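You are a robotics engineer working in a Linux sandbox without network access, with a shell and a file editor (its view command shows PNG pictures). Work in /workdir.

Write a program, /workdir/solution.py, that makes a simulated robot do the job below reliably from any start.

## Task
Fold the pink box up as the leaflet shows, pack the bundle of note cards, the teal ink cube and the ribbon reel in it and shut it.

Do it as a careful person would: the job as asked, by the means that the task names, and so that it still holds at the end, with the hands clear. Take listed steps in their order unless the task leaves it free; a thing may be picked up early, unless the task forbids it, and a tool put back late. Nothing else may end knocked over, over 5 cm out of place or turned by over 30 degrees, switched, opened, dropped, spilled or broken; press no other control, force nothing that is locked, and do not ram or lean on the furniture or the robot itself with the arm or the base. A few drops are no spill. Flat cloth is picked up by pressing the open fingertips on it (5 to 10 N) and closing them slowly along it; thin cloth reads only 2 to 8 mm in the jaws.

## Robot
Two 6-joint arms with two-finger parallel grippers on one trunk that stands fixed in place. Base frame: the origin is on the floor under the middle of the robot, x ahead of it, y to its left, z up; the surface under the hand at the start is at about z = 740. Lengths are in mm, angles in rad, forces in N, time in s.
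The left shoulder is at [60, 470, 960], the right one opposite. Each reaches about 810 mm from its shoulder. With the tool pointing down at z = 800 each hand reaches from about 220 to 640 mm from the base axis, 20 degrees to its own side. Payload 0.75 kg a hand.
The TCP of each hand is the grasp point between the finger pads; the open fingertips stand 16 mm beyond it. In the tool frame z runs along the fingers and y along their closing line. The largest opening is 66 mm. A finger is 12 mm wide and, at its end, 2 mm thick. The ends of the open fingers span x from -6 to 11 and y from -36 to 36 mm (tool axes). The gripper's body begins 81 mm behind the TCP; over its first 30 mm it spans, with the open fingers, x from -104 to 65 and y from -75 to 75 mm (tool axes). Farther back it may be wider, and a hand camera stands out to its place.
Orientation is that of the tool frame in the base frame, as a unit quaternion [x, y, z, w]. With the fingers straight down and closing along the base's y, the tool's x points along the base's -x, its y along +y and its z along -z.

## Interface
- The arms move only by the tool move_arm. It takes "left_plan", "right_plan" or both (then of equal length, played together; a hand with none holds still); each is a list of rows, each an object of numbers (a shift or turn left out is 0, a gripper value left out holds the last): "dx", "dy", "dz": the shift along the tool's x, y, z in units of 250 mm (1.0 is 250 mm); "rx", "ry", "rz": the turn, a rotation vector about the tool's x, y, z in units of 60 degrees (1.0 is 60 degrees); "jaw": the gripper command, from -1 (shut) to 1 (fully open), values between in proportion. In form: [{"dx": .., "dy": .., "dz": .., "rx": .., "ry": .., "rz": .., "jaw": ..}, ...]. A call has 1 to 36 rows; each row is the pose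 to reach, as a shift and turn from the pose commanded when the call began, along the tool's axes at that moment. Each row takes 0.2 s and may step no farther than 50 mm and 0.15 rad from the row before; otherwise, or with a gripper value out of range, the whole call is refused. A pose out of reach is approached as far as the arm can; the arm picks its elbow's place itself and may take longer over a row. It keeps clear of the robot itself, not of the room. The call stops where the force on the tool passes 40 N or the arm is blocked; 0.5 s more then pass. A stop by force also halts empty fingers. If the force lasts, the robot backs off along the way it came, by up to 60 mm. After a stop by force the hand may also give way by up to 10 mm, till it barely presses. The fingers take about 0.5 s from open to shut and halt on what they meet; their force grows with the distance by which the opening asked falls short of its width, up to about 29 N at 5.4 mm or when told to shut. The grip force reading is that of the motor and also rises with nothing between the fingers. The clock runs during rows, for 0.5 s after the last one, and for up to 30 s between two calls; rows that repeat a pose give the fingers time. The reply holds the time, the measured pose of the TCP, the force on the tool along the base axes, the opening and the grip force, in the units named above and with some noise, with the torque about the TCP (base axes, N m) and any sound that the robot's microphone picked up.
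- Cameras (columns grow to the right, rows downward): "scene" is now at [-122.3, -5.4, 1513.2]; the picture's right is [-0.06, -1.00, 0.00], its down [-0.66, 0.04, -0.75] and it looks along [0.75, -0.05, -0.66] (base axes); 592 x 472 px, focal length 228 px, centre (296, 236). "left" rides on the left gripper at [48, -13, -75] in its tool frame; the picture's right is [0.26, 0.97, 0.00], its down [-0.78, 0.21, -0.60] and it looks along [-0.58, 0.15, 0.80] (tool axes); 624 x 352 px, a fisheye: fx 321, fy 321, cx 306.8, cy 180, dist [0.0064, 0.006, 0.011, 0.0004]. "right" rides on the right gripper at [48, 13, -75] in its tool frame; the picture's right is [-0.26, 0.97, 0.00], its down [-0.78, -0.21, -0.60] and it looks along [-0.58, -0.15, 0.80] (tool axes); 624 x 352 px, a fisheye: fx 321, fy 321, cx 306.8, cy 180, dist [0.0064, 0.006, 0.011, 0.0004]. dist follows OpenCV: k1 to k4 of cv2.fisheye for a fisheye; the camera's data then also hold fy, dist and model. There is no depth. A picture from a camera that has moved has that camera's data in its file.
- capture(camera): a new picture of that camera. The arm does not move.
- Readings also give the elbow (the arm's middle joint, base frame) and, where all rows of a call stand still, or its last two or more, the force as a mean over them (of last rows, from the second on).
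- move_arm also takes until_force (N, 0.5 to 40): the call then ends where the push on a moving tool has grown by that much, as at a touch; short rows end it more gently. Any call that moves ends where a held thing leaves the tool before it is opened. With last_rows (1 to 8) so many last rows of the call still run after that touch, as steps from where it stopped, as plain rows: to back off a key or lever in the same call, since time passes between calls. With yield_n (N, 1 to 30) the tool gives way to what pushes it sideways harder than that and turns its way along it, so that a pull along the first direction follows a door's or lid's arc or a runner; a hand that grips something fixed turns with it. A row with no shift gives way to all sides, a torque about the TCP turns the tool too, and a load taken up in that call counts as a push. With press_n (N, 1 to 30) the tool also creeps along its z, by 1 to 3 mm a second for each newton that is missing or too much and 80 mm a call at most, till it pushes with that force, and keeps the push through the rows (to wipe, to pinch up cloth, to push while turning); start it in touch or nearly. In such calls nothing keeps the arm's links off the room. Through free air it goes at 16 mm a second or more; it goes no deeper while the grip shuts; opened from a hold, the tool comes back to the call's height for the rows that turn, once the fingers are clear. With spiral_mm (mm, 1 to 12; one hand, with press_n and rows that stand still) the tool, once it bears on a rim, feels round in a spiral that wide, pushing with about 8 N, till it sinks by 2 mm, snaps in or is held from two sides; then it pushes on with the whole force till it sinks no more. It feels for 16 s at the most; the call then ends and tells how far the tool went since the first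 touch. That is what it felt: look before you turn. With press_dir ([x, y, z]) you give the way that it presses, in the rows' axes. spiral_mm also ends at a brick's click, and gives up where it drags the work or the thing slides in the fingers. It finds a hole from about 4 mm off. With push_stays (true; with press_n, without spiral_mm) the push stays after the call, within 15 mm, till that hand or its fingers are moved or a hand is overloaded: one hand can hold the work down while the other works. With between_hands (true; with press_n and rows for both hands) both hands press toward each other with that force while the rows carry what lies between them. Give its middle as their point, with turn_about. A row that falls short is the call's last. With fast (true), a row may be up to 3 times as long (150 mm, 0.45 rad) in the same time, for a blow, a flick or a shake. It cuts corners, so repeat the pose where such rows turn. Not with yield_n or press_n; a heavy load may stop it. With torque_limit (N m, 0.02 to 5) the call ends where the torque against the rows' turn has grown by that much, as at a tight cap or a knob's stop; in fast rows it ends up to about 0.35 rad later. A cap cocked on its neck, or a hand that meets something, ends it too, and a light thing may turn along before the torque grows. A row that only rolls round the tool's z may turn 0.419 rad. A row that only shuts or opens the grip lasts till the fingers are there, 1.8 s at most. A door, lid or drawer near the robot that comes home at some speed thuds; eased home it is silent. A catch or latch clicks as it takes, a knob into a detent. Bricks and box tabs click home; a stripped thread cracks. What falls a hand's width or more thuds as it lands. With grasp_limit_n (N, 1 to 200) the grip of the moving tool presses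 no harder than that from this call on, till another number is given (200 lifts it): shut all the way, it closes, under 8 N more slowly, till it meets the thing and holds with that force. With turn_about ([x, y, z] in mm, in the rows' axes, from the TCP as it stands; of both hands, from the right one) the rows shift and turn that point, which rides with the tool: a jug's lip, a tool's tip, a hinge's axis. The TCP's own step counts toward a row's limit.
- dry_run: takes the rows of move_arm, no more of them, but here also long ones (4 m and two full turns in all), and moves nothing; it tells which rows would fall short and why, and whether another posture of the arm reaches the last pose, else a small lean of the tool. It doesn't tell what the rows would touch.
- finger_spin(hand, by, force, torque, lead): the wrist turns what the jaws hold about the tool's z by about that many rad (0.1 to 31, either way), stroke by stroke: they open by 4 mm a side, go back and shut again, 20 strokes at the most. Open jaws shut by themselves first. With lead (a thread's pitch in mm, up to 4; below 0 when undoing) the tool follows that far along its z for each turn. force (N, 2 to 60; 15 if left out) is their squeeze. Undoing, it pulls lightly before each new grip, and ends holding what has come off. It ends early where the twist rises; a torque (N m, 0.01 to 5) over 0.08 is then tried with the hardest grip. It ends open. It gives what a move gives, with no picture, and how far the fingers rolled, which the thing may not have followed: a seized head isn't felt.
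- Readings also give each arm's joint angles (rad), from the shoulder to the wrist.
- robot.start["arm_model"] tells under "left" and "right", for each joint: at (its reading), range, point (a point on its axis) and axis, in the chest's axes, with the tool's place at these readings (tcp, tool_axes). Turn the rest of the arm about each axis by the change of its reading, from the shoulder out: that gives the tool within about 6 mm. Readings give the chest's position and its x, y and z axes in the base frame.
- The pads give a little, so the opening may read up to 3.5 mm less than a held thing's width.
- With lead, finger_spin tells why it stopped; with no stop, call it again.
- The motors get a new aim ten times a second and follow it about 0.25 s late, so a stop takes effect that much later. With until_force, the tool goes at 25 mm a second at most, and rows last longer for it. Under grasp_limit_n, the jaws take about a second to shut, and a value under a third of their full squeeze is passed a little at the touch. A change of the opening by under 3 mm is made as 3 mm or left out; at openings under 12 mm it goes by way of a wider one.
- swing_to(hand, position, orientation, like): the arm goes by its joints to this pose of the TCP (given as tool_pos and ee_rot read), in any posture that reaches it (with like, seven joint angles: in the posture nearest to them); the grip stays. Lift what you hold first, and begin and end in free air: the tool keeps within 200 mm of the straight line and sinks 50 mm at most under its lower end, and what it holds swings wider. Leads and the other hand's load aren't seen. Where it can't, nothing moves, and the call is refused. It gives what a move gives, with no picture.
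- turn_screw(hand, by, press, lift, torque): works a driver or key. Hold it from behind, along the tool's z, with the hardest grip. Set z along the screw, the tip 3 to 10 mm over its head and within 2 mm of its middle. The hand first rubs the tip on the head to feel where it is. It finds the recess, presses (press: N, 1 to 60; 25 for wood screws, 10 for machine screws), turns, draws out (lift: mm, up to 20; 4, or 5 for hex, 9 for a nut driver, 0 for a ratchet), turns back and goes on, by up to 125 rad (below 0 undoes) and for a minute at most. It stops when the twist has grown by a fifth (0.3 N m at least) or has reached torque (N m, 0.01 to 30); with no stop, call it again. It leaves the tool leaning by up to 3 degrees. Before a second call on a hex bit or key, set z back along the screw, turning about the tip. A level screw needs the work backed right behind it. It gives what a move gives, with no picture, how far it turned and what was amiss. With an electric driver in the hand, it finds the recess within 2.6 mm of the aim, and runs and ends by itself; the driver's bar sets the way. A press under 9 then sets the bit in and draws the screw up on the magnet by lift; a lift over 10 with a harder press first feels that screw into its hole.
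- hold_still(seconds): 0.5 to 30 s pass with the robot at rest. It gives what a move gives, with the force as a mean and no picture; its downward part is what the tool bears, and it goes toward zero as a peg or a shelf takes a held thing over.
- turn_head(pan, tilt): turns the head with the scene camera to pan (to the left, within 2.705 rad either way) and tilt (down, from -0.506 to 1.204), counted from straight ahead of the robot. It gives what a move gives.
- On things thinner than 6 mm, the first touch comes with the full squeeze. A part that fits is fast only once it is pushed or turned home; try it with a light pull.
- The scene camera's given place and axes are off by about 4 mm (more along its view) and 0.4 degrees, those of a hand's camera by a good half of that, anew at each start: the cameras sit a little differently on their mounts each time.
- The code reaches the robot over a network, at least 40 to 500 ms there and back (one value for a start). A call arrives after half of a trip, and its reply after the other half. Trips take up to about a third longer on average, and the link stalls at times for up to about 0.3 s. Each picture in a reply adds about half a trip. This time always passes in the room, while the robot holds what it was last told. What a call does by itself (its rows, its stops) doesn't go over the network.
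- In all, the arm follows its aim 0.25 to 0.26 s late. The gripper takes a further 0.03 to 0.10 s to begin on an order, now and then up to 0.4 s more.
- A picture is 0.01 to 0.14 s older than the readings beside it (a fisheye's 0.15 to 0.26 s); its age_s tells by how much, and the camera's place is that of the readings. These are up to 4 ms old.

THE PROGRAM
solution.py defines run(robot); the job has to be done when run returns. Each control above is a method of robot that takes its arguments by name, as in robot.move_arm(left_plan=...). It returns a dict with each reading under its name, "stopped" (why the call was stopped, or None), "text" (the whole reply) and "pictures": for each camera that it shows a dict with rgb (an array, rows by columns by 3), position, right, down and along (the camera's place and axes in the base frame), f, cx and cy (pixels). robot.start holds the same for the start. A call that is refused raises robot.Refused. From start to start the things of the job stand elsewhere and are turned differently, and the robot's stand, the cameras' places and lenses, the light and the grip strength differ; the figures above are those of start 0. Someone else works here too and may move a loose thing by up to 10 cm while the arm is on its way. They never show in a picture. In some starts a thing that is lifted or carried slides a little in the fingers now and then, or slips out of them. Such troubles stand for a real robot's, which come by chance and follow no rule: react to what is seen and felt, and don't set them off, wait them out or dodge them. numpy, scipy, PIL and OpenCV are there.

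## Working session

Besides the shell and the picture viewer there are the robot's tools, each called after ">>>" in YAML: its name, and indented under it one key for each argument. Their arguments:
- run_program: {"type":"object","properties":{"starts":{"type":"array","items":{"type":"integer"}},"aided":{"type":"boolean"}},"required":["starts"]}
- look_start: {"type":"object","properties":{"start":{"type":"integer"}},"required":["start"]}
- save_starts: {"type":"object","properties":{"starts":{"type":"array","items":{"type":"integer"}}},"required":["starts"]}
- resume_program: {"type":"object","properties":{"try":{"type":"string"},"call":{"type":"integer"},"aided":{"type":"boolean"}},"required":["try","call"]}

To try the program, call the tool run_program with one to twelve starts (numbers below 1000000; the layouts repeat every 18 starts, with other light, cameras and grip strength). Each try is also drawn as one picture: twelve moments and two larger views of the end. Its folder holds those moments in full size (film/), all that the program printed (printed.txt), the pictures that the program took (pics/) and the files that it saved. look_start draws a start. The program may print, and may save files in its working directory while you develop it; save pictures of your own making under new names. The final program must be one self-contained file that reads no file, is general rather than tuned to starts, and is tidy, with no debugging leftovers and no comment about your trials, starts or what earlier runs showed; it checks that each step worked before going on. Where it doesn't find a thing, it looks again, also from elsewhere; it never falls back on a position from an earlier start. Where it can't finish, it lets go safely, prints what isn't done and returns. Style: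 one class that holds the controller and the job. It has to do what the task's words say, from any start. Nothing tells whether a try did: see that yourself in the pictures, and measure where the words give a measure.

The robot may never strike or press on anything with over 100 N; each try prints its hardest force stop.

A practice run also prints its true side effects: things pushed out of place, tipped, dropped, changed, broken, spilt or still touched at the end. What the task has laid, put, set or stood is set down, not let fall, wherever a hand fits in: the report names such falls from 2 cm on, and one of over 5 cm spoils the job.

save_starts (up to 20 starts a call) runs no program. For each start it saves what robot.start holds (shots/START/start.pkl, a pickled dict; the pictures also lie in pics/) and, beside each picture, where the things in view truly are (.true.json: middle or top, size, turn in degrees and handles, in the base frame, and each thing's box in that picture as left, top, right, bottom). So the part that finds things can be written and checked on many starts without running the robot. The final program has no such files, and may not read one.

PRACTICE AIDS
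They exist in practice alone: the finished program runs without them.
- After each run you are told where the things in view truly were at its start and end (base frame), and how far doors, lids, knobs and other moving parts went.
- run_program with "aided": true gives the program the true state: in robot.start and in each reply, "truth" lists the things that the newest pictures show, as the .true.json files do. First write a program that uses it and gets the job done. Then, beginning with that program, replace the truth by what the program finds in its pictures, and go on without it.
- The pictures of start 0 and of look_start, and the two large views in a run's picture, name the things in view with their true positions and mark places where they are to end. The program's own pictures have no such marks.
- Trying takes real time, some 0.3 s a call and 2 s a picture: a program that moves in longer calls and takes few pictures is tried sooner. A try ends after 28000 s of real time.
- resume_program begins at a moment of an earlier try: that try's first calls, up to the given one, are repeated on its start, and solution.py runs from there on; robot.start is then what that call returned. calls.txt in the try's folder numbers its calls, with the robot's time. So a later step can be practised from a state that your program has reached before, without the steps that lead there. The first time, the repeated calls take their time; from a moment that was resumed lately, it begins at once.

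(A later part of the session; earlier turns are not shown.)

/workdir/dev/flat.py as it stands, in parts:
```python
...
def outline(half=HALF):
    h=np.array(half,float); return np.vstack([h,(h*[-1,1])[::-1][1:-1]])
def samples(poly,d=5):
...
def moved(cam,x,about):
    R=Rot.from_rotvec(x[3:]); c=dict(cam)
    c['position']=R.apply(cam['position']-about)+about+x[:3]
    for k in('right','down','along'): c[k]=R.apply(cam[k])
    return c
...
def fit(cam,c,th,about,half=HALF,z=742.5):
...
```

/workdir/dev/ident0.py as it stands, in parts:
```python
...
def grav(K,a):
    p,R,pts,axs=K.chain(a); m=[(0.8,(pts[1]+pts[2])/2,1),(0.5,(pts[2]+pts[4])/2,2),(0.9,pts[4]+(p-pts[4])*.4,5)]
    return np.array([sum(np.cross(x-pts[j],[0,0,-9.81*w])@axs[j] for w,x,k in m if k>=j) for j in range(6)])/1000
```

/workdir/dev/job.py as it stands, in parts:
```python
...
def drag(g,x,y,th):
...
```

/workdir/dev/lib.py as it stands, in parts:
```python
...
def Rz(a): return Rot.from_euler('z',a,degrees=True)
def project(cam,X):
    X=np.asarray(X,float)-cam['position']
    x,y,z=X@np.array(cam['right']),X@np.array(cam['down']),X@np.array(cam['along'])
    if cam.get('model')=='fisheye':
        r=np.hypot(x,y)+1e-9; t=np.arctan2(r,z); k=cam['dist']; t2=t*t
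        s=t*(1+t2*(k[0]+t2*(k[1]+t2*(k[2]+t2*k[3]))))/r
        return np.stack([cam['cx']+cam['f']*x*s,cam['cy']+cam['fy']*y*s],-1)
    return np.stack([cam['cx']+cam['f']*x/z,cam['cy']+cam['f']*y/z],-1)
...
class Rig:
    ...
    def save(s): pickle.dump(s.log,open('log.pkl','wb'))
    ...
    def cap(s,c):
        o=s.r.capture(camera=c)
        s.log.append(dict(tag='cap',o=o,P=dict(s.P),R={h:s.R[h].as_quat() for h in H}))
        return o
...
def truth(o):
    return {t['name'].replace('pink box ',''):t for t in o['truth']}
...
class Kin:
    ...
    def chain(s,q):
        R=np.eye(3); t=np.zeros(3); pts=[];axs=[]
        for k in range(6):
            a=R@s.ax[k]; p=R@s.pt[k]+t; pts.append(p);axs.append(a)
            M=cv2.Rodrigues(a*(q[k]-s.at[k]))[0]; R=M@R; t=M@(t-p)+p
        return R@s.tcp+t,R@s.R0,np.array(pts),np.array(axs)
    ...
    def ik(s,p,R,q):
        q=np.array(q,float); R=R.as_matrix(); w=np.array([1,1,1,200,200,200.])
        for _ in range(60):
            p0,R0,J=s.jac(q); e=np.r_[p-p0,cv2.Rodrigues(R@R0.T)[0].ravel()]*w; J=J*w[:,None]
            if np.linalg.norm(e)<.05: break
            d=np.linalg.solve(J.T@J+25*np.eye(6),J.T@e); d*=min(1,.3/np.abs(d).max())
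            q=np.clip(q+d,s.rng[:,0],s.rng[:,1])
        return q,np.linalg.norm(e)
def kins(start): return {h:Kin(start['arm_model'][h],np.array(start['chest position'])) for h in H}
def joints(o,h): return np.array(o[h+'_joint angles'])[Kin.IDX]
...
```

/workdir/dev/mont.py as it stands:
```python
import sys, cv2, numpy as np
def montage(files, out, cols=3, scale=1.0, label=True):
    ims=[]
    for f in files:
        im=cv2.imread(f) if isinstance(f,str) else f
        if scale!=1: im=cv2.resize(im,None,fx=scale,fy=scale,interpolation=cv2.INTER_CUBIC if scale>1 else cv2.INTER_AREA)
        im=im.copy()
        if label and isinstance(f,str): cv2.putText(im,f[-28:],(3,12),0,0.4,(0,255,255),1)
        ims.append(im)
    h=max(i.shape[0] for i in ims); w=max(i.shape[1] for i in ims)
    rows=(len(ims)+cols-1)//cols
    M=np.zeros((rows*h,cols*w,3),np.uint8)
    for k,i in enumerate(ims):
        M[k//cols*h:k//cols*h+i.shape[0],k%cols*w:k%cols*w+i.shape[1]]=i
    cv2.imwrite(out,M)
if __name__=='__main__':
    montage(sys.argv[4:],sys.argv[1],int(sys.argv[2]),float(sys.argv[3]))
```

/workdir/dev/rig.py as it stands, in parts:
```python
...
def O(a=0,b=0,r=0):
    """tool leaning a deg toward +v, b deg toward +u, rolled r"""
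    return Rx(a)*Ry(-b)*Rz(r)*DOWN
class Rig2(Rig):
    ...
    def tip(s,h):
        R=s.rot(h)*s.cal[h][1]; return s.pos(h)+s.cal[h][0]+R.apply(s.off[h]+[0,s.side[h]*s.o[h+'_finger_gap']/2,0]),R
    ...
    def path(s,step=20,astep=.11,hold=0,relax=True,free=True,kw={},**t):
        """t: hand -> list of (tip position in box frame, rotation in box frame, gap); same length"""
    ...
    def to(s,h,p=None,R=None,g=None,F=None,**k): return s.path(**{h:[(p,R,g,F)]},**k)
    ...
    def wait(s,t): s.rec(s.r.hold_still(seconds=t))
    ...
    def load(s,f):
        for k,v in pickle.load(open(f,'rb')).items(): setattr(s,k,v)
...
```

```bash
cd /workdir; head -30 runs/037_start5/printed.txt; ls runs/037_start5/film
```

```text
look left [-2.3 -5.6 -4.5] [ 2.1 -3.9 -2. ] 81 0.04 [0.8 0.5 0.4]
look right [ 0.7 -7.2 -4.8] [ 0.6  2.6 -3. ] 64 0.12 [2.4 1.7 0.3]
drag | 406 -159 742 1  
dragged | 406 -160 742 1  
MARK drag 13
look left [-2.  -6.7 -4.3] [ 2.  -3.9 -1.4] 99 0.07 [0.7 0.4 0.4]
look right [-1.9 -7.6 -3.1] [ 0.3  2.  -2.7] 146 0.05 [0.7 0.8 0.7]
lift -3.9 | r [119.2 12.8 28.8] e [-6.4 2.8 -5.2] F [16 10 -7.] g66 | 401 -163 741 -2  ls=5
off | 401 -163 741 -2  ls=5
lift 0.2 | r [126.4  7.6 32.5] e [ 0.8 -2.4 -1.6] F [20 9 -6.] g66 | 399 -164 741 -3  ls=44
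off | 399 -164 741 -3  ls=20
over | r [ 64.7 -43.2 35.2] e [1.7 1.8 4.2] F [14 8 -1.] g66 | 398 -164 741 -3  ls=127
held | r [ 64.3 -43.3 35.4] e [1.3 1.7 4.4] F [10 6 -2.] g66 | 398 -164 741 -3  ls=127
side | 398 -164 741 -3  ls=74
look right [ -6.2 -14.2 -17.1] [-2.   2.  -2.2] 127 0.38 [1.  1.1 1. ]
lift -8.5 | r [-118.8  9.8  38.5] e [ 6.7 -0.2 4.5] F [-1 -1 -8.] g66 | 398 -163 741 -3  ls=74
off | 398 -163 741 -3  ls=74
lift -7.8 | r [-119.6  8.7  36.5] e [ 6 -1.3 2.5] F [-3 -1 -8.] g66 | 412 -159 741 0  ls=74
off | 412 -159 741 0  ls=74
lift 0.2 | r [-130.2  7.3  30.5] e [-4.6 -2.7 -3.5] F [-11 -5 -7.] g66 | 425 -155 741 3  rs=35 ls=74
off | 425 -155 741 3  rs=14 ls=74
over | r [-66.5 -44.8 28.2] e [-3.4 0.2 -2.9] F [-17 -10  8.] g66 | 427 -154 741 3  rfe=-7 rbe=-7 rs=139 ls=74
held | r [-65.5 -44.7 27.6] e [-2.4 0.3 -3.5] F [-13 -7  5.] g66 | 427 -154 741 3  rfe=-12 rbe=-12 rs=140 ls=74
side | 427 -154 741 3  rs=82 ls=74
MARK sides 71
    [ 117. -128.   24.] 0.0 [73, 0, 0]
    [ 104. -127.   27.] 0.0 [79, 0, 5]
    [  91. -128.   28.] 0.0 [91, 0, 8]
    [  79. -128.   28.] 0.0 [99, 0, 13]
    [  69. -128.   28.] 16.0 [110, 0, 13]
00_0s.png
01_18s.png
02_28s.png
03_51s.png
04_73s.png
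05_86s.png
06_103s.png
07_118s.png
08_142s.png
09_168s.png
10_190s.png
11_214s.png
```

View /workdir/runs/037_start5/film.png

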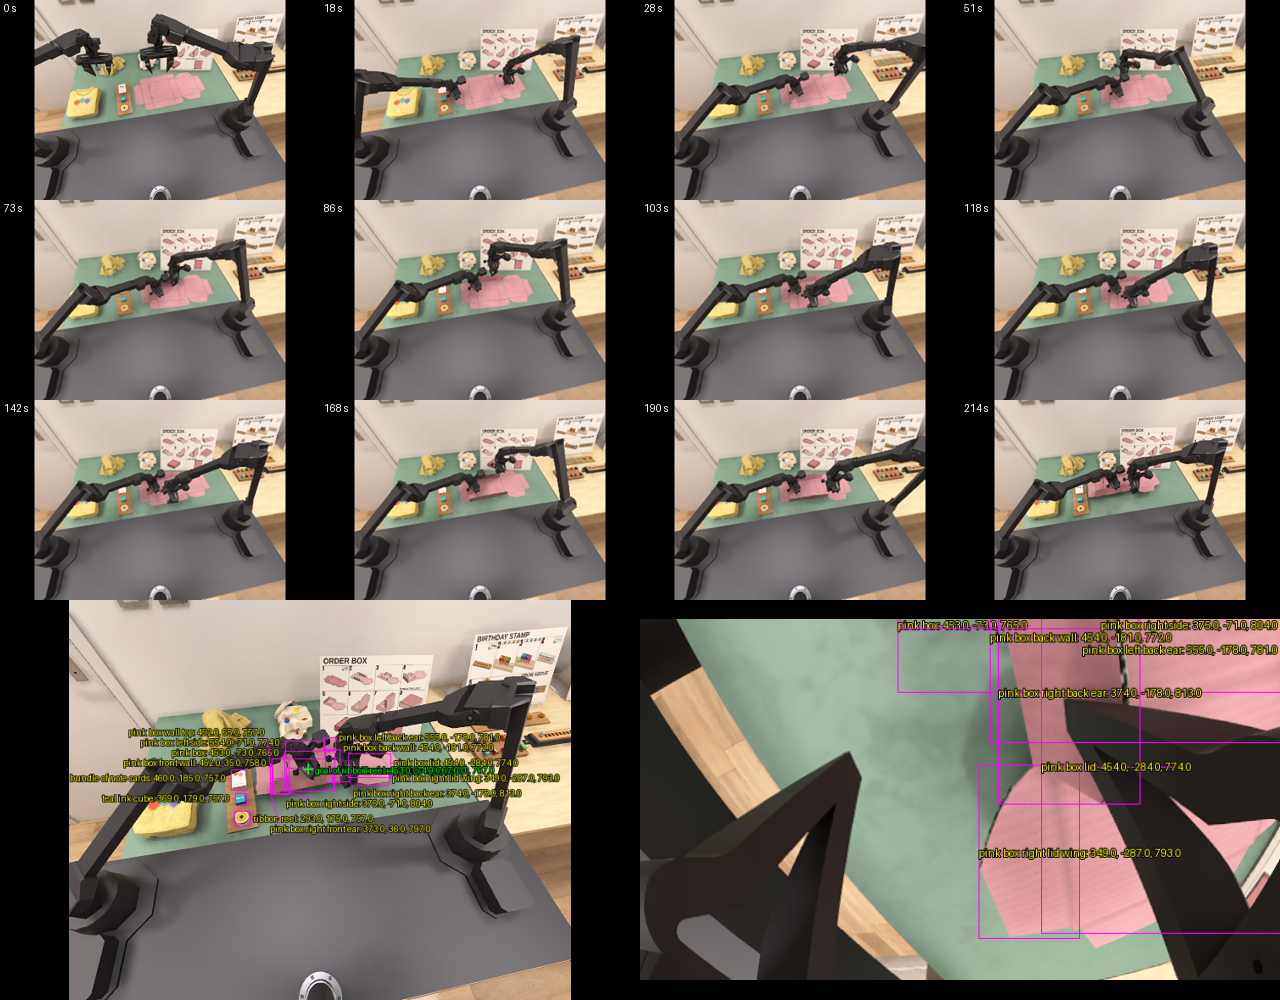

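```bash
cd /workdir; cat dev/flat.py; echo ------; cat dev/jerr.py; echo -----; cat dev/ident0.py; python3 -c "
import pickle,numpy as np
s=pickle.load(open('shots/0/start.pkl','rb'))
print(s.keys())
for h in ('left','right'):
    m=s['arm_model'][h]
    for k,v in m.items(): print(h,k,np.round(v,3).tolist())
print({k:(v if k!='rgb' else v.shape) for k,v in s['pictures']['left'].items()})
"
```

```text
from lib import *
HALF=[(0,194),(33,194),(35,197),(66,197),(68,194),(85.5,194),(89,141.4),(92,139.5),(133,139.5),(143,118),(143,80),(145,79),(145,-79),(143,-80),(143,-118),(133,-139.5),(94.5,-139.5),(88,-143),(98,-147),(108,-155),(120,-170),(132,-191),(132,-265),(87.5,-281),(87.5,-288.5),(82,-289),(71,-333),(0,-333)]
def outline(half=HALF):
    h=np.array(half,float); return np.vstack([h,(h*[-1,1])[::-1][1:-1]])
def samples(poly,d=5):
    P=[];N=[];I=[]
    for i in range(len(poly)):
        a,b=poly[i],poly[(i+1)%len(poly)]; L=np.linalg.norm(b-a)
        if L<9: continue
        n=int(L/d); t=(b-a)/L
        for k in range(n):
            P.append(a+(b-a)*(k+.5)/n); N.append([-t[1],t[0]]); I.append((i,(k+.5)/n))
    return np.array(P),np.array(N),I
def pinkness(rgb):
    f=cv2.GaussianBlur(rgb.astype(np.float32),(0,0),.7)
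    return (f[...,0]-f[...,1]), f.sum(-1)
def moved(cam,x,about):
    R=Rot.from_rotvec(x[3:]); c=dict(cam)
    c['position']=R.apply(cam['position']-about)+about+x[:3]
    for k in('right','down','along'): c[k]=R.apply(cam[k])
    return c
def samp(im,uv):
    return cv2.remap(im,uv[...,0].astype(np.float32),uv[...,1].astype(np.float32),cv2.INTER_LINEAR,borderValue=np.nan)
def fit(cam,c,th,about,half=HALF,z=742.5):
    P,N,I=samples(outline(half)); B=Rz(th)
    X=B.apply(np.c_[P,0*P[:,0]])+[c[0],c[1],z]; N3=B.apply(np.c_[N,0*P[:,0]])
    pk,br=pinkness(cam['rgb']); x=np.zeros(6)
    for rng in (25,15,10,6,4,4):
        cc=moved(cam,x,about); p=project(cc,X); n=project(cc,X+N3)-p; t=project(cc,X+np.cross(N3,[0,0,1]))-p
        t/=np.linalg.norm(t,axis=1)[:,None]; nn=np.c_[-t[:,1],t[:,0]]; nn*=np.sign((nn*n).sum(1))[:,None]
        s=np.arange(-rng-3,rng+3.1,.5); uv=p[:,None]+nn[:,None]*s[None,:,None]
        v=samp(pk,uv)
        a,b=v[:,:-12],v[:,12:]; mid=v[:,4:-8]-v[:,8:-4]
        ok=(a>25)&(b<-10); sc=np.where(ok,mid,0); sc[np.isnan(sc)]=0
        k=sc.argmax(1); good=sc.max(1)>10
        w=np.where(np.abs(np.arange(sc.shape[1])[None]-k[:,None])<=3,np.nan_to_num(mid).clip(0)**2,0); off=(w*s[6:-6]).sum(1)/(w.sum(1)+1e-9)
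        q=p+nn*off[:,None]
        for it in range(4):
            f=lambda x:((project(moved(cam,x,about),X[good])-q[good])*nn[good]).sum(1)
            r=f(x); J=np.array([(f(x+e)-r)/e.sum() for e in np.diag([.1]*3+[1e-3]*3)]).T
            wt=1/(1+(r/(rng/6))**2); pr=1/np.array([15]*3+[.1]*3)**2
            A=J.T@(J*wt[:,None])+np.diag(pr); x=x-np.linalg.solve(A,J.T@(wt*r)+pr*x)
    res=np.full(len(X),np.nan); res[good]=-r/np.abs((n*nn).sum(1))[good]
    return x,good.sum(),np.median(np.abs(r)),np.sqrt(np.diag(np.linalg.inv(A))),res,I
if __name__=='__main__':
    import sys
    L=pickle.load(open(sys.argv[1]+'/log.pkl','rb')); RES=[]
    for i,l in enumerate(L):
        if l['tag']!='cap': continue
        (h,cam),=l['o']['pictures'].items(); o=L[i-1]['o']; b=truth(l['o']).get('pink box')
        if b is None: continue
        about=np.array(o[h+'_tool_pos']) if h!='scene' else cam['position']
        x,n,m,sd,res,I=fit(cam,b['centre'],b['yaw']-180,about)
        R=Rot.from_quat(o[h+'_ee_rot']) if h!='scene' else Rot.identity()
        print(h,about,'dp',x[:3],'dr',np.degrees(x[3:]),'tool dr',R.inv().apply(np.degrees(x[3:])),n,round(m,2),sd[:3],joints(o,h) if h!='scene' else '')
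        if h!='scene': RES.append(res)
    RES=np.array(RES); poly=outline(); idx=np.array([i for i,_ in I]); fr=np.array([f for _,f in I])
    for e in sorted(set(idx)):
        print(poly[e],poly[(e+1)%len(poly)],[round(float(np.nanmedian(RES[:,(idx==e)&s])),1) for s in(fr<.5,fr>=.5)])
------
import sys
from lib import *
from ident0 import grav
run,st,h=sys.argv[1],int(sys.argv[2]),sys.argv[3]
L=pickle.load(open(f'../runs/{run}_start{st}/log.pkl','rb')); s=pickle.load(open(f'../shots/{st%18}/start.pkl','rb')); K=kins(s)[h]
qp=joints(s,h)
for l in L:
    if l['tag']!='move': continue
    q=joints(l['o'],h); qc=K.ik(l['P'][h],Rot.from_quat(l['R'][h]),q)[0]
    p,R,pts,axs=K.chain(q); f=np.array(l['o'].get(h+'_mean force',l['o'][h+'_wrist_force']))
    tw=np.array([np.cross(pts[4]-pts[j],f)@axs[j]/1000 for j in range(3)])
    print(np.round(q,2).tolist()[:3],'dq',((q-qp)*1000).round().astype(int),'e',((qc-q)*1000).round().astype(int),'tau',tw,'G',grav(K,q)[1:3],l['o']['t']); qp=q
-----
from lib import *
from scipy.optimize import least_squares
def grav(K,a):
    p,R,pts,axs=K.chain(a); m=[(0.8,(pts[1]+pts[2])/2,1),(0.5,(pts[2]+pts[4])/2,2),(0.9,pts[4]+(p-pts[4])*.4,5)]
    return np.array([sum(np.cross(x-pts[j],[0,0,-9.81*w])@axs[j] for w,x,k in m if k>=j) for j in range(6)])/1000
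dict_keys(['stopped', 'text', 't', 'left_tool_pos', 'left_ee_rot', 'left_wrist_force', 'left_wrist_torque', 'left_finger_gap', 'left_gripper_force', 'left_joint angles', 'left_elbow', 'right_tool_pos', 'right_ee_rot', 'right_wrist_force', 'right_wrist_torque', 'right_finger_gap', 'right_gripper_force', 'right_joint angles', 'right_elbow', 'chest position', 'chest axes', 'head pan, tilt', 'pictures', 'arm_model'])
left at [0.642, 0.16, 0.0, 1.556, 0.0, 1.44, 0.64]
left range [[-3.054, 3.054], [-1.815, 1.222], [0.0, 0.0], [0.035, 3.107], [-3.054, 3.054], [-1.833, 2.199], [-3.054, 3.054]]
left point [[60.0, 470.0, -48.0], [60.0, 470.0, 0.0], [60.0, 470.0, 0.0], [145.4, 406.1, 286.6], [303.9, 287.5, 257.6], [383.1, 228.3, 243.1], [381.9, 229.2, 138.4]]
left axis [[0.0, 0.0, -1.0], [0.599, 0.801, 0.0], [0.0, 0.0, 0.0], [0.599, 0.801, 0.0], [-0.792, 0.593, 0.145], [0.599, 0.801, -0.0], [0.012, -0.009, 1.0]]Traceback (most recent call last):
  File "<string>", line 7, in <module>
    for k,v in m.items(): print(h,k,np.round(v,3).tolist())
                                    ~~~~~~~~^^^^^
    return _wrapfunc(a, 'round', decimals=decimals, out=out)
    return _wrapit(obj, method, *args, **kwds)
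    result = getattr(arr, method)(*args, **kwds)
numpy._core._exceptions._UFuncOutputCastingError: Cannot cast ufunc 'multiply' output from dtype('float64') to dtype('bool') with casting rule 'same_kind'
```

```bash
cd /workdir; cat > solution.py <<'E'
import sys; sys.path.insert(0,'/workdir/dev')
from job import *
def run(robot):
    g=Rig2(robot)
    try: job(g)
    finally: g.save()
def job(g):
    drag(g,403,-162,0)
    for h in H: g.cal[h]=(np.zeros(3),Rot.identity()); g.T[h]=g.tip(h)
    g.to(l,(-50,330,200),O(0,0,-60),66); g.to(r,(0,-200,130),O(0,0,-90),66)
    def shot(h,p,R):
        g.to(h,p,R); g.wait(.5); g.cap(h)
    for p,R in [((0,-200,130),O(0,0,-90)),((0,-200,130),O(0,0,0)),((0,-150,130),O(0,0,90)),((60,-100,70),O(0,0,90)),((60,-100,70),O(0,0,0)),((90,-100,70),O(0,0,-90)),
                ((100,0,70),O(10,-6,-100)),((60,100,90),O(20,0,-90)),((-60,100,90),O(20,0,0)),((-90,100,70),O(20,0,90)),((-110,0,70),O(10,6,-80)),((-100,-100,70),O(0,0,-90)),((0,-280,70),O(20,0,-90)),((0,-280,70),O(-20,0,0))]:
        shot(r,p,R)
    g.to(r,(0,-350,200),O(0,0,-60))
    for p,R in [((0,150,130),O(-25,8,-75)),((0,150,130),O(-10,0,0)),((0,150,130),O(-10,0,90)),((0,180,70),O(-10,0,90)),((0,180,70),O(0,0,0)),((-50,180,70),O(20,0,0)),((0,50,70),O(-30,8,-75)),((0,50,70),O(-30,8,0)),((0,0,70),O(-35,10,75))]:
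        shot(l,p,R)
E
python3 dev/fake.py 5; python3 dev/fake.py 3;python3 dev/fake.py 7
```

```text
fake done 67 calls 88 s
fake done 67 calls 88 s
fake done 67 calls 87 s[5, 18, 12] left unreachable [-50. 180.  70.] 19 [1.06, 1.22, 0.27, -0.18, 1.92, 1.02]
[5, 18, 12] left unreachable [-50. 180.  70.] 15 [1.06, 1.22, 0.28, -0.18, 1.92, 1.02]
[5, 18, 12] left unreachable [-50. 180.  70.] 18 [1.06, 1.22, 0.27, -0.18, 1.92, 1.02]
```

```bash
cd /workdir; sed -i 's/((-50,180,70),O(20,0,0))/((-60,220,70),O(10,0,0))/' solution.py; python3 dev/fake.py 5
```

```text
fake done 79 calls 100 s
```

>>> run_program:
  starts: [5,3,7]
  aided: true

```text
start 5: the program ran to its end; ended at 137 s after 84 calls; force stops 0; side effects: none; picture: runs/038_start5/film.png
truly, at the start (base frame, mm): pink box middle [409.0, -114.0, 741.0], turned -176.0 degrees; bundle of note cards middle [460.0, 163.0, 757.0], turned -86.0 degrees; pink box inside top [409.0, -116.0, 743.0], turned -176.0 degrees; teal ink cube middle [369.0, 157.0, 757.0], turned -86.0 degrees; ribbon reel middle [293.0, 151.0, 757.0], turned -86.0 degrees; order board middle [383.0, 158.0, 744.0], turned -86.0 degrees; folded yellow t-shirt middle [381.0, 411.0, 792.0], turned -90.0 degrees; pink box inner wall middle [398.0, 53.0, 741.0], turned to -0.0 degrees (shut 90.0, open 0.0); folded yellow t-shirt middle [387.0, 405.0, 771.0], turned -89.0 degrees; pink box wall top middle [400.0, 23.0, 741.0], turned to -0.0 degrees (shut 90.0, open 0.0); pink box right side middle [291.0, -122.0, 741.0], turned to 0.0 degrees (shut 90.0, open 0.0); pink box right front ear middle [284.0, -15.0, 741.0], turned to -0.0 degrees (shut 90.0, open 0.0); folded yellow t-shirt middle [390.0, 409.0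, 750.0], turned -91.0 degrees; pink box front wall middle [402.0, -6.0, 741.0], turned to -0.0 degrees (shut 90.0, open 0.0); pink box right back ear middle [298.0, -230.0, 741.0], turned to 0.0 degrees (shut 90.0, open 0.0); pink box left front ear middle [520.0, 1.0, 741.0], turned to -0.0 degrees (shut 90.0, open 0.0)
truly, at the end (base frame, mm): pink box middle [406.0, -162.0, 742.0], turned -179.0 degrees; bundle of note cards middle [460.0, 163.0, 757.0], turned -86.0 degrees; pink box inside top [406.0, -163.0, 743.0], turned -179.0 degrees; teal ink cube middle [369.0, 157.0, 757.0], turned -86.0 degrees; ribbon reel middle [293.0, 151.0, 757.0], turned -86.0 degrees; pink box front wall middle [404.0, -53.0, 742.0], turned to 0.0 degrees (shut 90.0, open 0.0); pink box right side middle [288.0, -164.0, 742.0], turned to 0.0 degrees (shut 90.0, open 0.0); pink box back wall middle [408.0, -270.0, 742.0], turned to -0.0 degrees (shut 90.0, open 0.0); pink box left side middle [524.0, -160.0, 742.0], turned to 0.0 degrees (shut 90.0, open 0.0); pink box wall top middle [404.0, -24.0, 742.0], turned to -0.1 degrees (shut 90.0, open 0.0); pink box right front ear middle [286.0, -56.0, 742.0], turned to 0.0 degrees (shut 90.0, open 0.0); pink box right back ear middle [290.0, -271.0, 742.0], turned to 0.0 degrees (shut 90.0, open 0.0); pink box left front ear middle [522.0, -52.0, 742.0], turned to 0.0 degrees (shut 90.0, open 0.0); pink box inner wall middle [403.0, 6.0, 741.0], turned to 0.1 degrees (shut 90.0, open 0.0); pink box left back ear middle [526.0, -267.0, 742.0], turned to 0.0 degrees (shut 90.0, open 0.0); pink box lid flap middle [411.0, -471.0, 742.0], turned to 0.1 degrees (shut 90.0, open 0.0)
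truly, parts that move: pink box inner wall turns from 90 (shut) to 0 (open) degrees: -0 at the start, -0 to 0.1 on the way, 0.1 at the end; pink box wall top turns from 90 (shut) to 0 (open) degrees: -0 at the start, -0.1 to -0 on the way, -0.1 at the end; pink box right side turns from 90 (shut) to 0 (open) degrees: 0 at the start, 0 to 0 on the way, 0 at the end; pink box right front ear turns from 90 (shut) to 0 (open) degrees: -0 at the start, -0 to -0 on the way, 0 at the end; pink box front wall turns from 90 (shut) to 0 (open) degrees: -0 at the start, -0 to -0 on the way, 0 at the end; pink box right back ear turns from 90 (shut) to 0 (open) degrees: 0 at the start, 0 to 0 on the way, 0 at the end; pink box left front ear turns from 90 (shut) to 0 (open) degrees: -0 at the start, -0 to -0 on the way, 0 at the end; pink box lid turns from 90 (shut) to 0 (open) degrees: 0 at the start, 0 to 0 on the way, 0 at the end
look left [-2.3 -5.5 -4.6] [ 2.1 -3.9 -2. ] 81 0.04 [0.8 0.5 0.4]
look right [ 0.8 -7.  -4.9] [ 0.5  2.6 -3. ] 64 0.17 [2.4 1.7 0.3]
drag | 406 -161 742 1  
dragged | 406 -162 742 1

start 3: the program ran to its end; ended at 138 s after 84 calls; force stops 0; side effects: none; picture: runs/038_start3/film.png
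truly, at the start (base frame, mm): pink box middle [428.0, -132.0, 741.0], turned -168.0 degrees; bundle of note cards middle [440.0, 149.0, 757.0], turned 70.0 degrees; pink box inside top [429.0, -134.0, 743.0], turned -168.0 degrees; teal ink cube middle [527.0, 118.0, 757.0], turned 70.0 degrees; ribbon reel middle [598.0, 92.0, 757.0], turned 70.0 degrees; pink box back wall middle [451.0, -238.0, 741.0], turned to -0.0 degrees (shut 90.0, open 0.0); pink box right back ear middle [336.0, -262.0, 741.0], turned to 0.0 degrees (shut 90.0, open 0.0); pink box right side middle [313.0, -157.0, 741.0], turned to 0.0 degrees (shut 90.0, open 0.0); folded yellow t-shirt middle [431.0, 361.0, 792.0], turned -90.0 degrees; folded yellow t-shirt middle [437.0, 355.0, 771.0], turned -89.0 degrees; pink box lid middle [473.0, -339.0, 741.0], turned to 0.0 degrees (shut 90.0, open 0.0); pink box right lid wing middle [369.0, -365.0, 741.0], turned to 0.0 degrees (shut 90.0, open 0.0); order board middle [514.0, 123.0, 744.0], turned 70.0 degrees; pink box inner wall middle [393.0, 32.0, 741.0], turned to -0.0 degrees (shut 90.0, open 0.0); pink box left back ear middle [566.0, -212.0, 741.0], turned to 0.0 degrees (shut 90.0, open 0.0); folded yellow t-shirt middle [440.0, 359.0, 750.0], turned -91.0 degrees
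truly, at the end (base frame, mm): pink box middle [407.0, -162.0, 742.0], turned -178.0 degrees; bundle of note cards middle [440.0, 149.0, 757.0], turned 70.0 degrees; pink box inside top [407.0, -164.0, 743.0], turned -178.0 degrees; teal ink cube middle [527.0, 118.0, 757.0], turned 70.0 degrees; ribbon reel middle [598.0, 92.0, 757.0], turned 70.0 degrees; pink box front wall middle [403.0, -54.0, 742.0], turned to -0.0 degrees (shut 90.0, open 0.0); pink box right side middle [289.0, -166.0, 742.0], turned to 0.0 degrees (shut 90.0, open 0.0); pink box back wall middle [411.0, -270.0, 741.0], turned to 0.0 degrees (shut 90.0, open 0.0); pink box left side middle [525.0, -158.0, 742.0], turned to 0.0 degrees (shut 90.0, open 0.0); pink box wall top middle [402.0, -24.0, 742.0], turned to -0.1 degrees (shut 90.0, open 0.0); pink box right front ear middle [285.0, -59.0, 742.0], turned to 0.0 degrees (shut 90.0, open 0.0); pink box left front ear middle [521.0, -50.0, 742.0], turned to 0.0 degrees (shut 90.0, open 0.0); pink box inner wall middle [401.0, 5.0, 742.0], turned to 0.1 degrees (shut 90.0, open 0.0); pink box right back ear middle [293.0, -274.0, 742.0], turned to 0.0 degrees (shut 90.0, open 0.0); pink box left back ear middle [529.0, -265.0, 742.0], turned to 0.1 degrees (shut 90.0, open 0.0); pink box lid flap middle [419.0, -472.0, 742.0], turned to 0.1 degrees (shut 90.0, open 0.0)
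truly, parts that move: pink box back wall turns from 90 (shut) to 0 (open) degrees: -0 at the start, -0 to -0 on the way, 0 at the end; pink box right back ear turns from 90 (shut) to 0 (open) degrees: 0 at the start, 0 to 0 on the way, 0 at the end; pink box right side turns from 90 (shut) to 0 (open) degrees: 0 at the start, 0 to 0 on the way, 0 at the end; pink box lid turns from 90 (shut) to 0 (open) degrees: 0 at the start, 0 to 0 on the way, 0 at the end; pink box right lid wing turns from 90 (shut) to 0 (open) degrees: 0 at the start, 0 to 0.1 on the way, 0.1 at the end; pink box inner wall turns from 90 (shut) to 0 (open) degrees: -0 at the start, -0 to 0.2 on the way, 0.1 at the end; pink box left back ear turns from 90 (shut) to 0 (open) degrees: 0 at the start, 0 to 0.1 on the way, 0.1 at the end; pink box wall top turns from 90 (shut) to 0 (open) degrees: -0 at the start, -0.1 to -0 on the way, -0.1 at the end
look left [-2.6 -2.1  0.4] [ 0.1 -1.2  0. ] 112 0.06 [0.7 0.4 0.3]
look right [ 4.6 -0.8 -1.6] [-3.1 -0.4  1.4] 67 0.11 [2.6 1.5 0.3]
drag | 412 -162 742 3  
drag | 408 -162 741 2  
dragged | 407 -162 742 2

start 7: the program ran to its end; ended at 138 s after 84 calls; force stops 0; side effects: none; picture: runs/038_start7/film.png
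truly, at the start (base frame, mm): pink box middle [353.0, -170.0, 741.0], turned -180.0 degrees; bundle of note cards middle [556.0, 158.0, 757.0], turned -77.0 degrees; pink box inside top [353.0, -171.0, 743.0], turned -180.0 degrees; teal ink cube middle [467.0, 137.0, 757.0], turned -77.0 degrees; ribbon reel middle [393.0, 119.0, 757.0], turned -77.0 degrees; pink box front wall middle [352.0, -61.0, 741.0], turned to -0.0 degrees (shut 90.0, open 0.0); pink box wall top middle [352.0, -31.0, 741.0], turned to -0.0 degrees (shut 90.0, open 0.0); pink box right side middle [235.0, -170.0, 741.0], turned to 0.0 degrees (shut 90.0, open 0.0); pink box right front ear middle [234.0, -63.0, 741.0], turned to -0.0 degrees (shut 90.0, open 0.0); pink box inner wall middle [352.0, -2.0, 741.0], turned to -0.0 degrees (shut 90.0, open 0.0); pink box left side middle [471.0, -169.0, 741.0], turned to 0.0 degrees (shut 90.0, open 0.0); pink box left front ear middle [470.0, -62.0, 741.0], turned to -0.0 degrees (shut 90.0, open 0.0); pink box back wall middle [353.0, -278.0, 741.0], turned to -0.0 degrees (shut 90.0, open 0.0); pink box right back ear middle [235.0, -278.0, 741.0], turned to 0.0 degrees (shut 90.0, open 0.0); pink box left back ear middle [471.0, -277.0, 741.0], turned to 0.0 degrees (shut 90.0, open 0.0); pink box lid middle [354.0, -381.0, 741.0], turned to 0.0 degrees (shut 90.0, open 0.0)
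truly, at the end (base frame, mm): pink box middle [400.0, -162.0, 742.0], turned 179.0 degrees; bundle of note cards middle [556.0, 158.0, 757.0], turned -77.0 degrees; pink box inside top [399.0, -164.0, 743.0], turned 179.0 degrees; teal ink cube middle [467.0, 137.0, 757.0], turned -77.0 degrees; ribbon reel middle [393.0, 119.0, 757.0], turned -77.0 degrees; pink box front wall middle [402.0, -54.0, 742.0], turned to -0.0 degrees (shut 90.0, open 0.0); pink box left side middle [518.0, -165.0, 742.0], turned to 0.0 degrees (shut 90.0, open 0.0); pink box wall top middle [403.0, -24.0, 742.0], turned to -0.1 degrees (shut 90.0, open 0.0); pink box right side middle [281.0, -159.0, 742.0], turned to 0.0 degrees (shut 90.0, open 0.0); pink box back wall middle [397.0, -270.0, 741.0], turned to 0.0 degrees (shut 90.0, open 0.0); pink box left front ear middle [520.0, -57.0, 742.0], turned to 0.0 degrees (shut 90.0, open 0.0); pink box inner wall middle [404.0, 6.0, 742.0], turned to 0.1 degrees (shut 90.0, open 0.0); pink box right front ear middle [284.0, -51.0, 742.0], turned to 0.1 degrees (shut 90.0, open 0.0); pink box left back ear middle [515.0, -272.0, 742.0], turned to 0.0 degrees (shut 90.0, open 0.0); pink box right back ear middle [279.0, -266.0, 742.0], turned to 0.0 degrees (shut 90.0, open 0.0); pink box lid flap middle [392.0, -471.0, 742.0], turned to 0.1 degrees (shut 90.0, open 0.0)
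truly, parts that move: pink box front wall turns from 90 (shut) to 0 (open) degrees: -0 at the start, -0 to -0 on the way, -0 at the end; pink box wall top turns from 90 (shut) to 0 (open) degrees: -0 at the start, -0.1 to -0 on the way, -0.1 at the end; pink box right side turns from 90 (shut) to 0 (open) degrees: 0 at the start, 0 to 0 on the way, 0 at the end; pink box right front ear turns from 90 (shut) to 0 (open) degrees: -0 at the start, -0 to 0.1 on the way, 0.1 at the end; pink box inner wall turns from 90 (shut) to 0 (open) degrees: -0 at the start, -0 to 0.1 on the way, 0.1 at the end; pink box left side turns from 90 (shut) to 0 (open) degrees: 0 at the start, 0 to 0 on the way, 0 at the end; pink box left front ear turns from 90 (shut) to 0 (open) degrees: -0 at the start, -0 to -0 on the way, 0 at the end; pink box back wall turns from 90 (shut) to 0 (open) degrees: -0 at the start, -0 to -0 on the way, 0 at the end
look left [3.1 7.  0.4] [-1.1  4.3  5.7] 118 0.08 [0.8 0.3 0.4]
look right [ 1.5  0.6 -2. ] [ 3.2 -0.7 -0.8] 73 0.12 [2.1 1.5 0.3]
drag | 395 -165 742 -1  
drag | 399 -162 742 -1  
dragged | 400 -162 742 -1
```

```bash
cd /workdir; cat > dev/bundle.py <<'E'
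import sys
from lib import *
import flat
from ident0 import grav
from scipy.optimize import least_squares
def edges(cam,c,th,about):
    x,n,m,sd,res,I=flat.fit(cam,c,th,about)
    P,N,I=flat.samples(flat.outline()); B=Rz(th); X=B.apply(np.c_[P,0*P[:,0]])+[c[0],c[1],742.5]; N3=B.apply(np.c_[N,0*P[:,0]])
    ok=np.abs(res)<1.5
    cc=flat.moved(cam,x,about); q=project(cc,X+N3*np.nan_to_num(res)[:,None]); t=project(cc,X+np.cross(N3,[0,0,1]))-project(cc,X); t/=np.linalg.norm(t,axis=1)[:,None]
    return P[ok],q[ok],np.c_[-t[:,1],t[:,0]][ok],x,sd
def load(run,st):
    L=pickle.load(open(f'/workdir/runs/{run}_start{st}/log.pkl','rb')); K=kins(pickle.load(open(f'/workdir/shots/{st%18}/start.pkl','rb'))); D=[]
    caps=[i for i,l in enumerate(L) if l['tag']=='cap'][2:]
    b=truth(L[caps[0]]['o'])['pink box']
    for i in caps:
        (h,cam),=L[i]['o']['pictures'].items(); o=L[i-1]['o']; about=np.array(o[h+'_tool_pos'])
        P,q,n,x,sd=edges(cam,b['centre'],b['yaw']-180,about)
        qq=K[h].ik(about,Rot.from_quat(o[h+'_ee_rot']),joints(o,h))[0]
        D.append(dict(h=h,cam=cam,P=P,q=q,n=n,x=x,sd=sd,j=qq,G=grav(K[h],qq),about=about,dq=np.sign(qq-joints(L[i-4]['o'],h))))
    return K,D,b
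def truecam(K,d,dq,mount):
    p0,R0,_,_=K.chain(d['j']); p1,R1,_,_=K.chain(d['j']+dq); R=R1@R0.T; c=dict(d['cam'])
    M=R1@Rot.from_rotvec(mount[3:]).as_matrix()@R1.T
    c['position']=p1+R@(c['position']-p0)+R1@mount[:3]
    for k in('right','down','along'): c[k]=M@R@c[k]
    return c,p1-p0
def solve(K,D,b,gp=1e-2,dp=1e-6):
    def unpack(x): return x[:3],{h:x[3+24*i:27+24*i] for i,h in enumerate(H)}
    def dq(a,d): return a[:6]+a[12:18]*d['G']+a[18:]*d['dq']
    def res(x,each=False):
        bx,A=unpack(x); out=[]
        for d in D:
            a=A[d['h']]; c,_=truecam(K[d['h']],d,dq(a,d),a[6:12])
            X=Rz(bx[2]).apply(np.c_[d['P'],0*d['P'][:,0]])+[bx[0],bx[1],742.5]
            out.append(((project(c,X)-d['q'])*d['n']).sum(1))
        if each: return out
        pr=np.r_[[.06]*6,[2]*3,[.005]*3,[gp]*6,[dp]*6]
        return np.concatenate([o/np.sqrt(len(o)/6+1) for o in out]+[A[h]/pr for h in H])
    x=np.zeros(51); x[:3]=*b['centre'][:2],b['yaw']-180
    x=least_squares(res,x,x_scale='jac',loss='soft_l1',f_scale=2).x; bx,A=unpack(x)
    print('box',bx,b['centre'],b['yaw']%360-180)
    for h in H: print(h,'off',np.degrees(A[h][:6]),'mount',A[h][6:9],np.degrees(A[h][9:12]),'g',A[h][12:18]*1000,'play',A[h][18:]*1000)
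    for d,r in zip(D,res(x,True)):
        a=A[d['h']]; c,dp=truecam(K[d['h']],d,dq(a,d),a[6:12])
        y,n,m,sd,_,_=flat.fit(c,bx,bx[2],d['about']+dp)
        print(d['h'][0],len(r),'rms',np.std(r).round(1),'model dp',dp,'left over',y[:3],np.degrees(y[3:]),'sd',sd[:3])
if __name__=='__main__':
    K,D,b=load(sys.argv[1],int(sys.argv[2])); solve(K,D,b,*map(float,sys.argv[3:]))
E
cd dev; python3 bundle.py 038 5; python3 bundle.py 038 3 | head -3;python3 bundle.py 038 7 | head -3
```

```text
Traceback (most recent call last):
  File "/workdir/dev/bundle.py", line 49, in <module>
    K,D,b=load(sys.argv[1],int(sys.argv[2])); solve(K,D,b,*map(float,sys.argv[3:]))
          ~~~~^^^^^^^^^^^^^^^^^^^^^^^^^^^^^^
  File "/workdir/dev/bundle.py", line 20, in load
    D.append(dict(h=h,cam=cam,P=P,q=q,n=n,x=x,sd=sd,j=qq,G=grav(K[h],qq),about=about,dq=np.sign(qq-joints(L[i-4]['o'],h))))
                                                                                                   ~~~~~~^^^^^^^^^^^^^^^
  File "/workdir/dev/lib.py", line 110, in joints
    def joints(o,h): return np.array(o[h+'_joint angles'])[Kin.IDX]
                                     ~^^^^^^^^^^^^^^^^^^^
KeyError: 'left_joint angles'
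Traceback (most recent call last):
  File "/workdir/dev/bundle.py", line 49, in <module>
    K,D,b=load(sys.argv[1],int(sys.argv[2])); solve(K,D,b,*map(float,sys.argv[3:]))
          ~~~~^^^^^^^^^^^^^^^^^^^^^^^^^^^^^^
  File "/workdir/dev/bundle.py", line 20, in load
    D.append(dict(h=h,cam=cam,P=P,q=q,n=n,x=x,sd=sd,j=qq,G=grav(K[h],qq),about=about,dq=np.sign(qq-joints(L[i-4]['o'],h))))
                                                                                                   ~~~~~~^^^^^^^^^^^^^^^
  File "/workdir/dev/lib.py", line 110, in joints
    def joints(o,h): return np.array(o[h+'_joint angles'])[Kin.IDX]
                                     ~^^^^^^^^^^^^^^^^^^^
KeyError: 'left_joint angles'
Traceback (most recent call last):
  File "/workdir/dev/bundle.py", line 49, in <module>
    K,D,b=load(sys.argv[1],int(sys.argv[2])); solve(K,D,b,*map(float,sys.argv[3:]))
          ~~~~^^^^^^^^^^^^^^^^^^^^^^^^^^^^^^
  File "/workdir/dev/bundle.py", line 20, in load
    D.append(dict(h=h,cam=cam,P=P,q=q,n=n,x=x,sd=sd,j=qq,G=grav(K[h],qq),about=about,dq=np.sign(qq-joints(L[i-4]['o'],h))))
                                                                                                   ~~~~~~^^^^^^^^^^^^^^^
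  File "/workdir/dev/lib.py", line 110, in joints
    def joints(o,h): return np.array(o[h+'_joint angles'])[Kin.IDX]
                                     ~^^^^^^^^^^^^^^^^^^^
KeyError: 'left_joint angles'
```

```bash
cd /workdir/dev; sed -i "s/dq=np.sign(qq-joints(L\[i-4\]\['o'\],h))/dq=np.sign(qq-joints([m['o'] for m in L[:i-2] if m['tag']!='cap'][-1],h))/" bundle.py; python3 bundle.py 038 5; python3 bundle.py 038 3 | head -3;python3 bundle.py 038 7 | head -3
```

```text
box [ 404.9 -161.3 -359.3] [406.0, -162.0, 742.0] 1.0
left off [ 1.5 -0.5  1.5 -4.5 -2.   0.6] mount [-2.6  1.9  2.2] [-0.1  0.1 -0. ] g [-0.   0.9 -1.8 -0.2 -2.5  0. ] play [-0. -0.  0. -0. -0.  0.]
right off [-0.5  0.3 -0.2  1.1  1.4  2.4] mount [-4.  -1.3  5.4] [ 0.3 -0.   0. ] g [ 0.  -1.3  0.4 -4.5 -3.5  0. ] play [ 0.  0. -0.  0.  0. -0.]
r 86 rms 0.5 model dp [-4.1 -1.1  0.9] left over [ 1.2 -1.1 -0.2] [ 0.2  0.3 -0.1] sd [1.6 1.3 0.3]
r 72 rms 0.6 model dp [-4.  -1.2  1. ] left over [ 1.8  0.5 -0.7] [-0.2  0.4 -0.2] sd [2.1 2.2 0.6]
r 144 rms 0.5 model dp [-3.8 -1.9  1.1] left over [ 1.9 -1.   0.1] [0.2 0.4 0.1] sd [0.7 0.3 0.3]
r 124 rms 0.7 model dp [-3.1 -2.5  2. ] left over [ 0.9 -0.9 -0.2] [0.1 0.2 0. ] sd [0.6 0.3 0.4]
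r 61 rms 1.2 model dp [-3.1 -2.5  2.1] left over [-6.4 -3.8  7. ] [ 2.  -0.2  1.7] sd [2.  0.8 1.9]
r 116 rms 0.5 model dp [-3.1 -2.5  2.4] left over [ 0.7 -0.8 -0.8] [ 0.1  0.3 -0. ] sd [0.5 0.3 0.6]
r 95 rms 0.5 model dp [-2.4 -2.3  4.1] left over [ 0.9 -0.4 -0.4] [-0.   0.2 -0.2] sd [0.4 0.6 0.5]
r 78 rms 0.6 model dp [-1.6 -2.6  3.4] left over [ 0.4  1.1 -1.1] [-0.2  0.3  0. ] sd [0.8 0.4 0.6]
r 82 rms 0.6 model dp [-1.4 -2.5  1.9] left over [0.8 0.5 0.5] [-0.   0.4  0.1] sd [1.2 2.  2. ]
r 60 rms 1.2 model dp [-1.1 -2.4  1.6] left over [2.  0.3 1.1] [0.1 0.6 0.2] sd [1.1 0.8 1.4]
r 69 rms 0.9 model dp [-1.5 -3.5  0.1] left over [ 0.1 -1.7  0.3] [0.1 0.2 0.3] sd [0.6 0.9 1.6]
r 90 rms 1.2 model dp [-3.  -2.7  0.6] left over [ 2.5 -0.6  3.7] [ 0.8  0.5 -0.1] sd [1.  0.4 1.7]
r 66 rms 0.8 model dp [-2.   1.4  2.6] left over [-0.6 -0.1 -1.1] [-0.1  0.1  0.2] sd [1.2 0.8 0.4]
r 62 rms 0.9 model dp [-4.6 -3.   1. ] left over [ 1.6 -0.1 -1.3] [ 0.1 -0.1  0.3] sd [0.8 1.7 1.5]
l 151 rms 0.4 model dp [-3.3 -2.4 -4.5] left over [-2.6 -1.   0.3] [ 0.2 -0.5  0.2] sd [0.8 0.4 0.3]
l 79 rms 0.6 model dp [ 0.8 -2.1 -5.6] left over [-2.9  0.4 -0.5] [-0.1 -0.8 -0.1] sd [1.2 1.3 2.4]
l 78 rms 0.3 model dp [ 0.7 -2.1 -5.4] left over [-0.6 -0.1 -0.1] [ 0.  -0.1  0.1] sd [1.5 1.1 0.4]
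l 59 rms 0.4 model dp [-0.7 -1.1 -5.2] left over [-0.4  1.2 -0.4] [-0.6 -0.2  0.3] sd [1.1 0.8 0.3]
l 50 rms 0.3 model dp [ 1.3 -1.9 -4.4] left over [-1.  -0.5  1.5] [0.  0.2 0.3] sd [1.2 0.8 2.2]
l 57 rms 0.3 model dp [ 2.4 -1.4 -3.2] left over [-1.5 -0.1  1.4] [-0.   0.1  0.2] sd [1.8 0.5 2.8]
l 119 rms 0.4 model dp [-5.2 -3.8 -5. ] left over [-2.5 -0.9 -0. ] [ 0.2 -0.5  0.2] sd [0.8 0.6 0.2]
l 88 rms 0.3 model dp [-5.2 -3.8 -5. ] left over [-1.4 -1.4  0.8] [ 0.2 -0.1  0.2] sd [1.3 3.2 2.1]
l 54 rms 0.3 model dp [-5.7 -4.7 -4.8] left over [ 0.4  0.7 -0.1] [-0.1  0.1  0.1] sd [6.2 2.6 0.9]
box [ 406.9 -165.3 -358.2] [407.0, -162.0, 742.0] 2.0
left off [ 0.8  0.1 -0.3 -1.8 -0.7  1.3] mount [-0.3 -0.4  0.8] [-0.1 -0.  -0. ] g [-0.   0.   1.1 -0.1  0.5 -0. ] play [-0. -0.  0.  0. -0. -0.]
right off [ 0.8  0.1  0.1 -3.5  0.4  1.1] mount [0.7 2.7 1. ] [-0.2 -0.2 -0. ] g [ 0.   0.  -1.1 -2.8  3.  -0. ] play [ 0. -0. -0.  0.  0.  0.]
box [ 408.  -154.9   -0.6] [400.0, -162.0, 742.0] -1.0
left off [-1.9 -1.5  2.8  2.   1.   4.5] mount [ 0.3 -0.1 -0.1] [ 0.1 -0.2 -0. ] g [ -0.    1.7  -9.1 -11.2   1.6  -0. ] play [ 0. -0.  0. -0.  0. -0.]
right off [ 0.1  0.6 -1.   2.3 -1.7 -1.5] mount [-0.   1.3  4.1] [ 0.1  0.1 -0. ] g [ 0.  -1.5  0.7 -8.2 10.1 -0. ] play [ 0.  0. -0.  0.  0.  0.]
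```

```bash
cd /workdir; ls runs/037_start5/pics runs/038_start7/pics | grep png | tr '\n' ' '; python3 dev/mont.py dev/v/a.png 2 1.3 $(ls runs/037_start5/pics/*right.png | tail -1) $(ls runs/038_start7/pics/*right.png | sed -n '3p;7p;9p')
```

```text
000_left.png 000_right.png 000_scene.png 002_left.png 003_right.png 018_left.png 027_right.png 060_right.png 000_left.png 000_right.png 000_scene.png 002_left.png 003_right.png 021_right.png 025_right.png 029_right.png 032_right.png 036_right.png 040_right.png 043_right.png 047_right.png 051_right.png 055_right.png 059_right.png 062_right.png 066_right.png 070_right.png 075_left.png 079_left.png 082_left.png 086_left.png 090_left.png 093_left.png 097_left.png 100_left.png 104_left.png 
```

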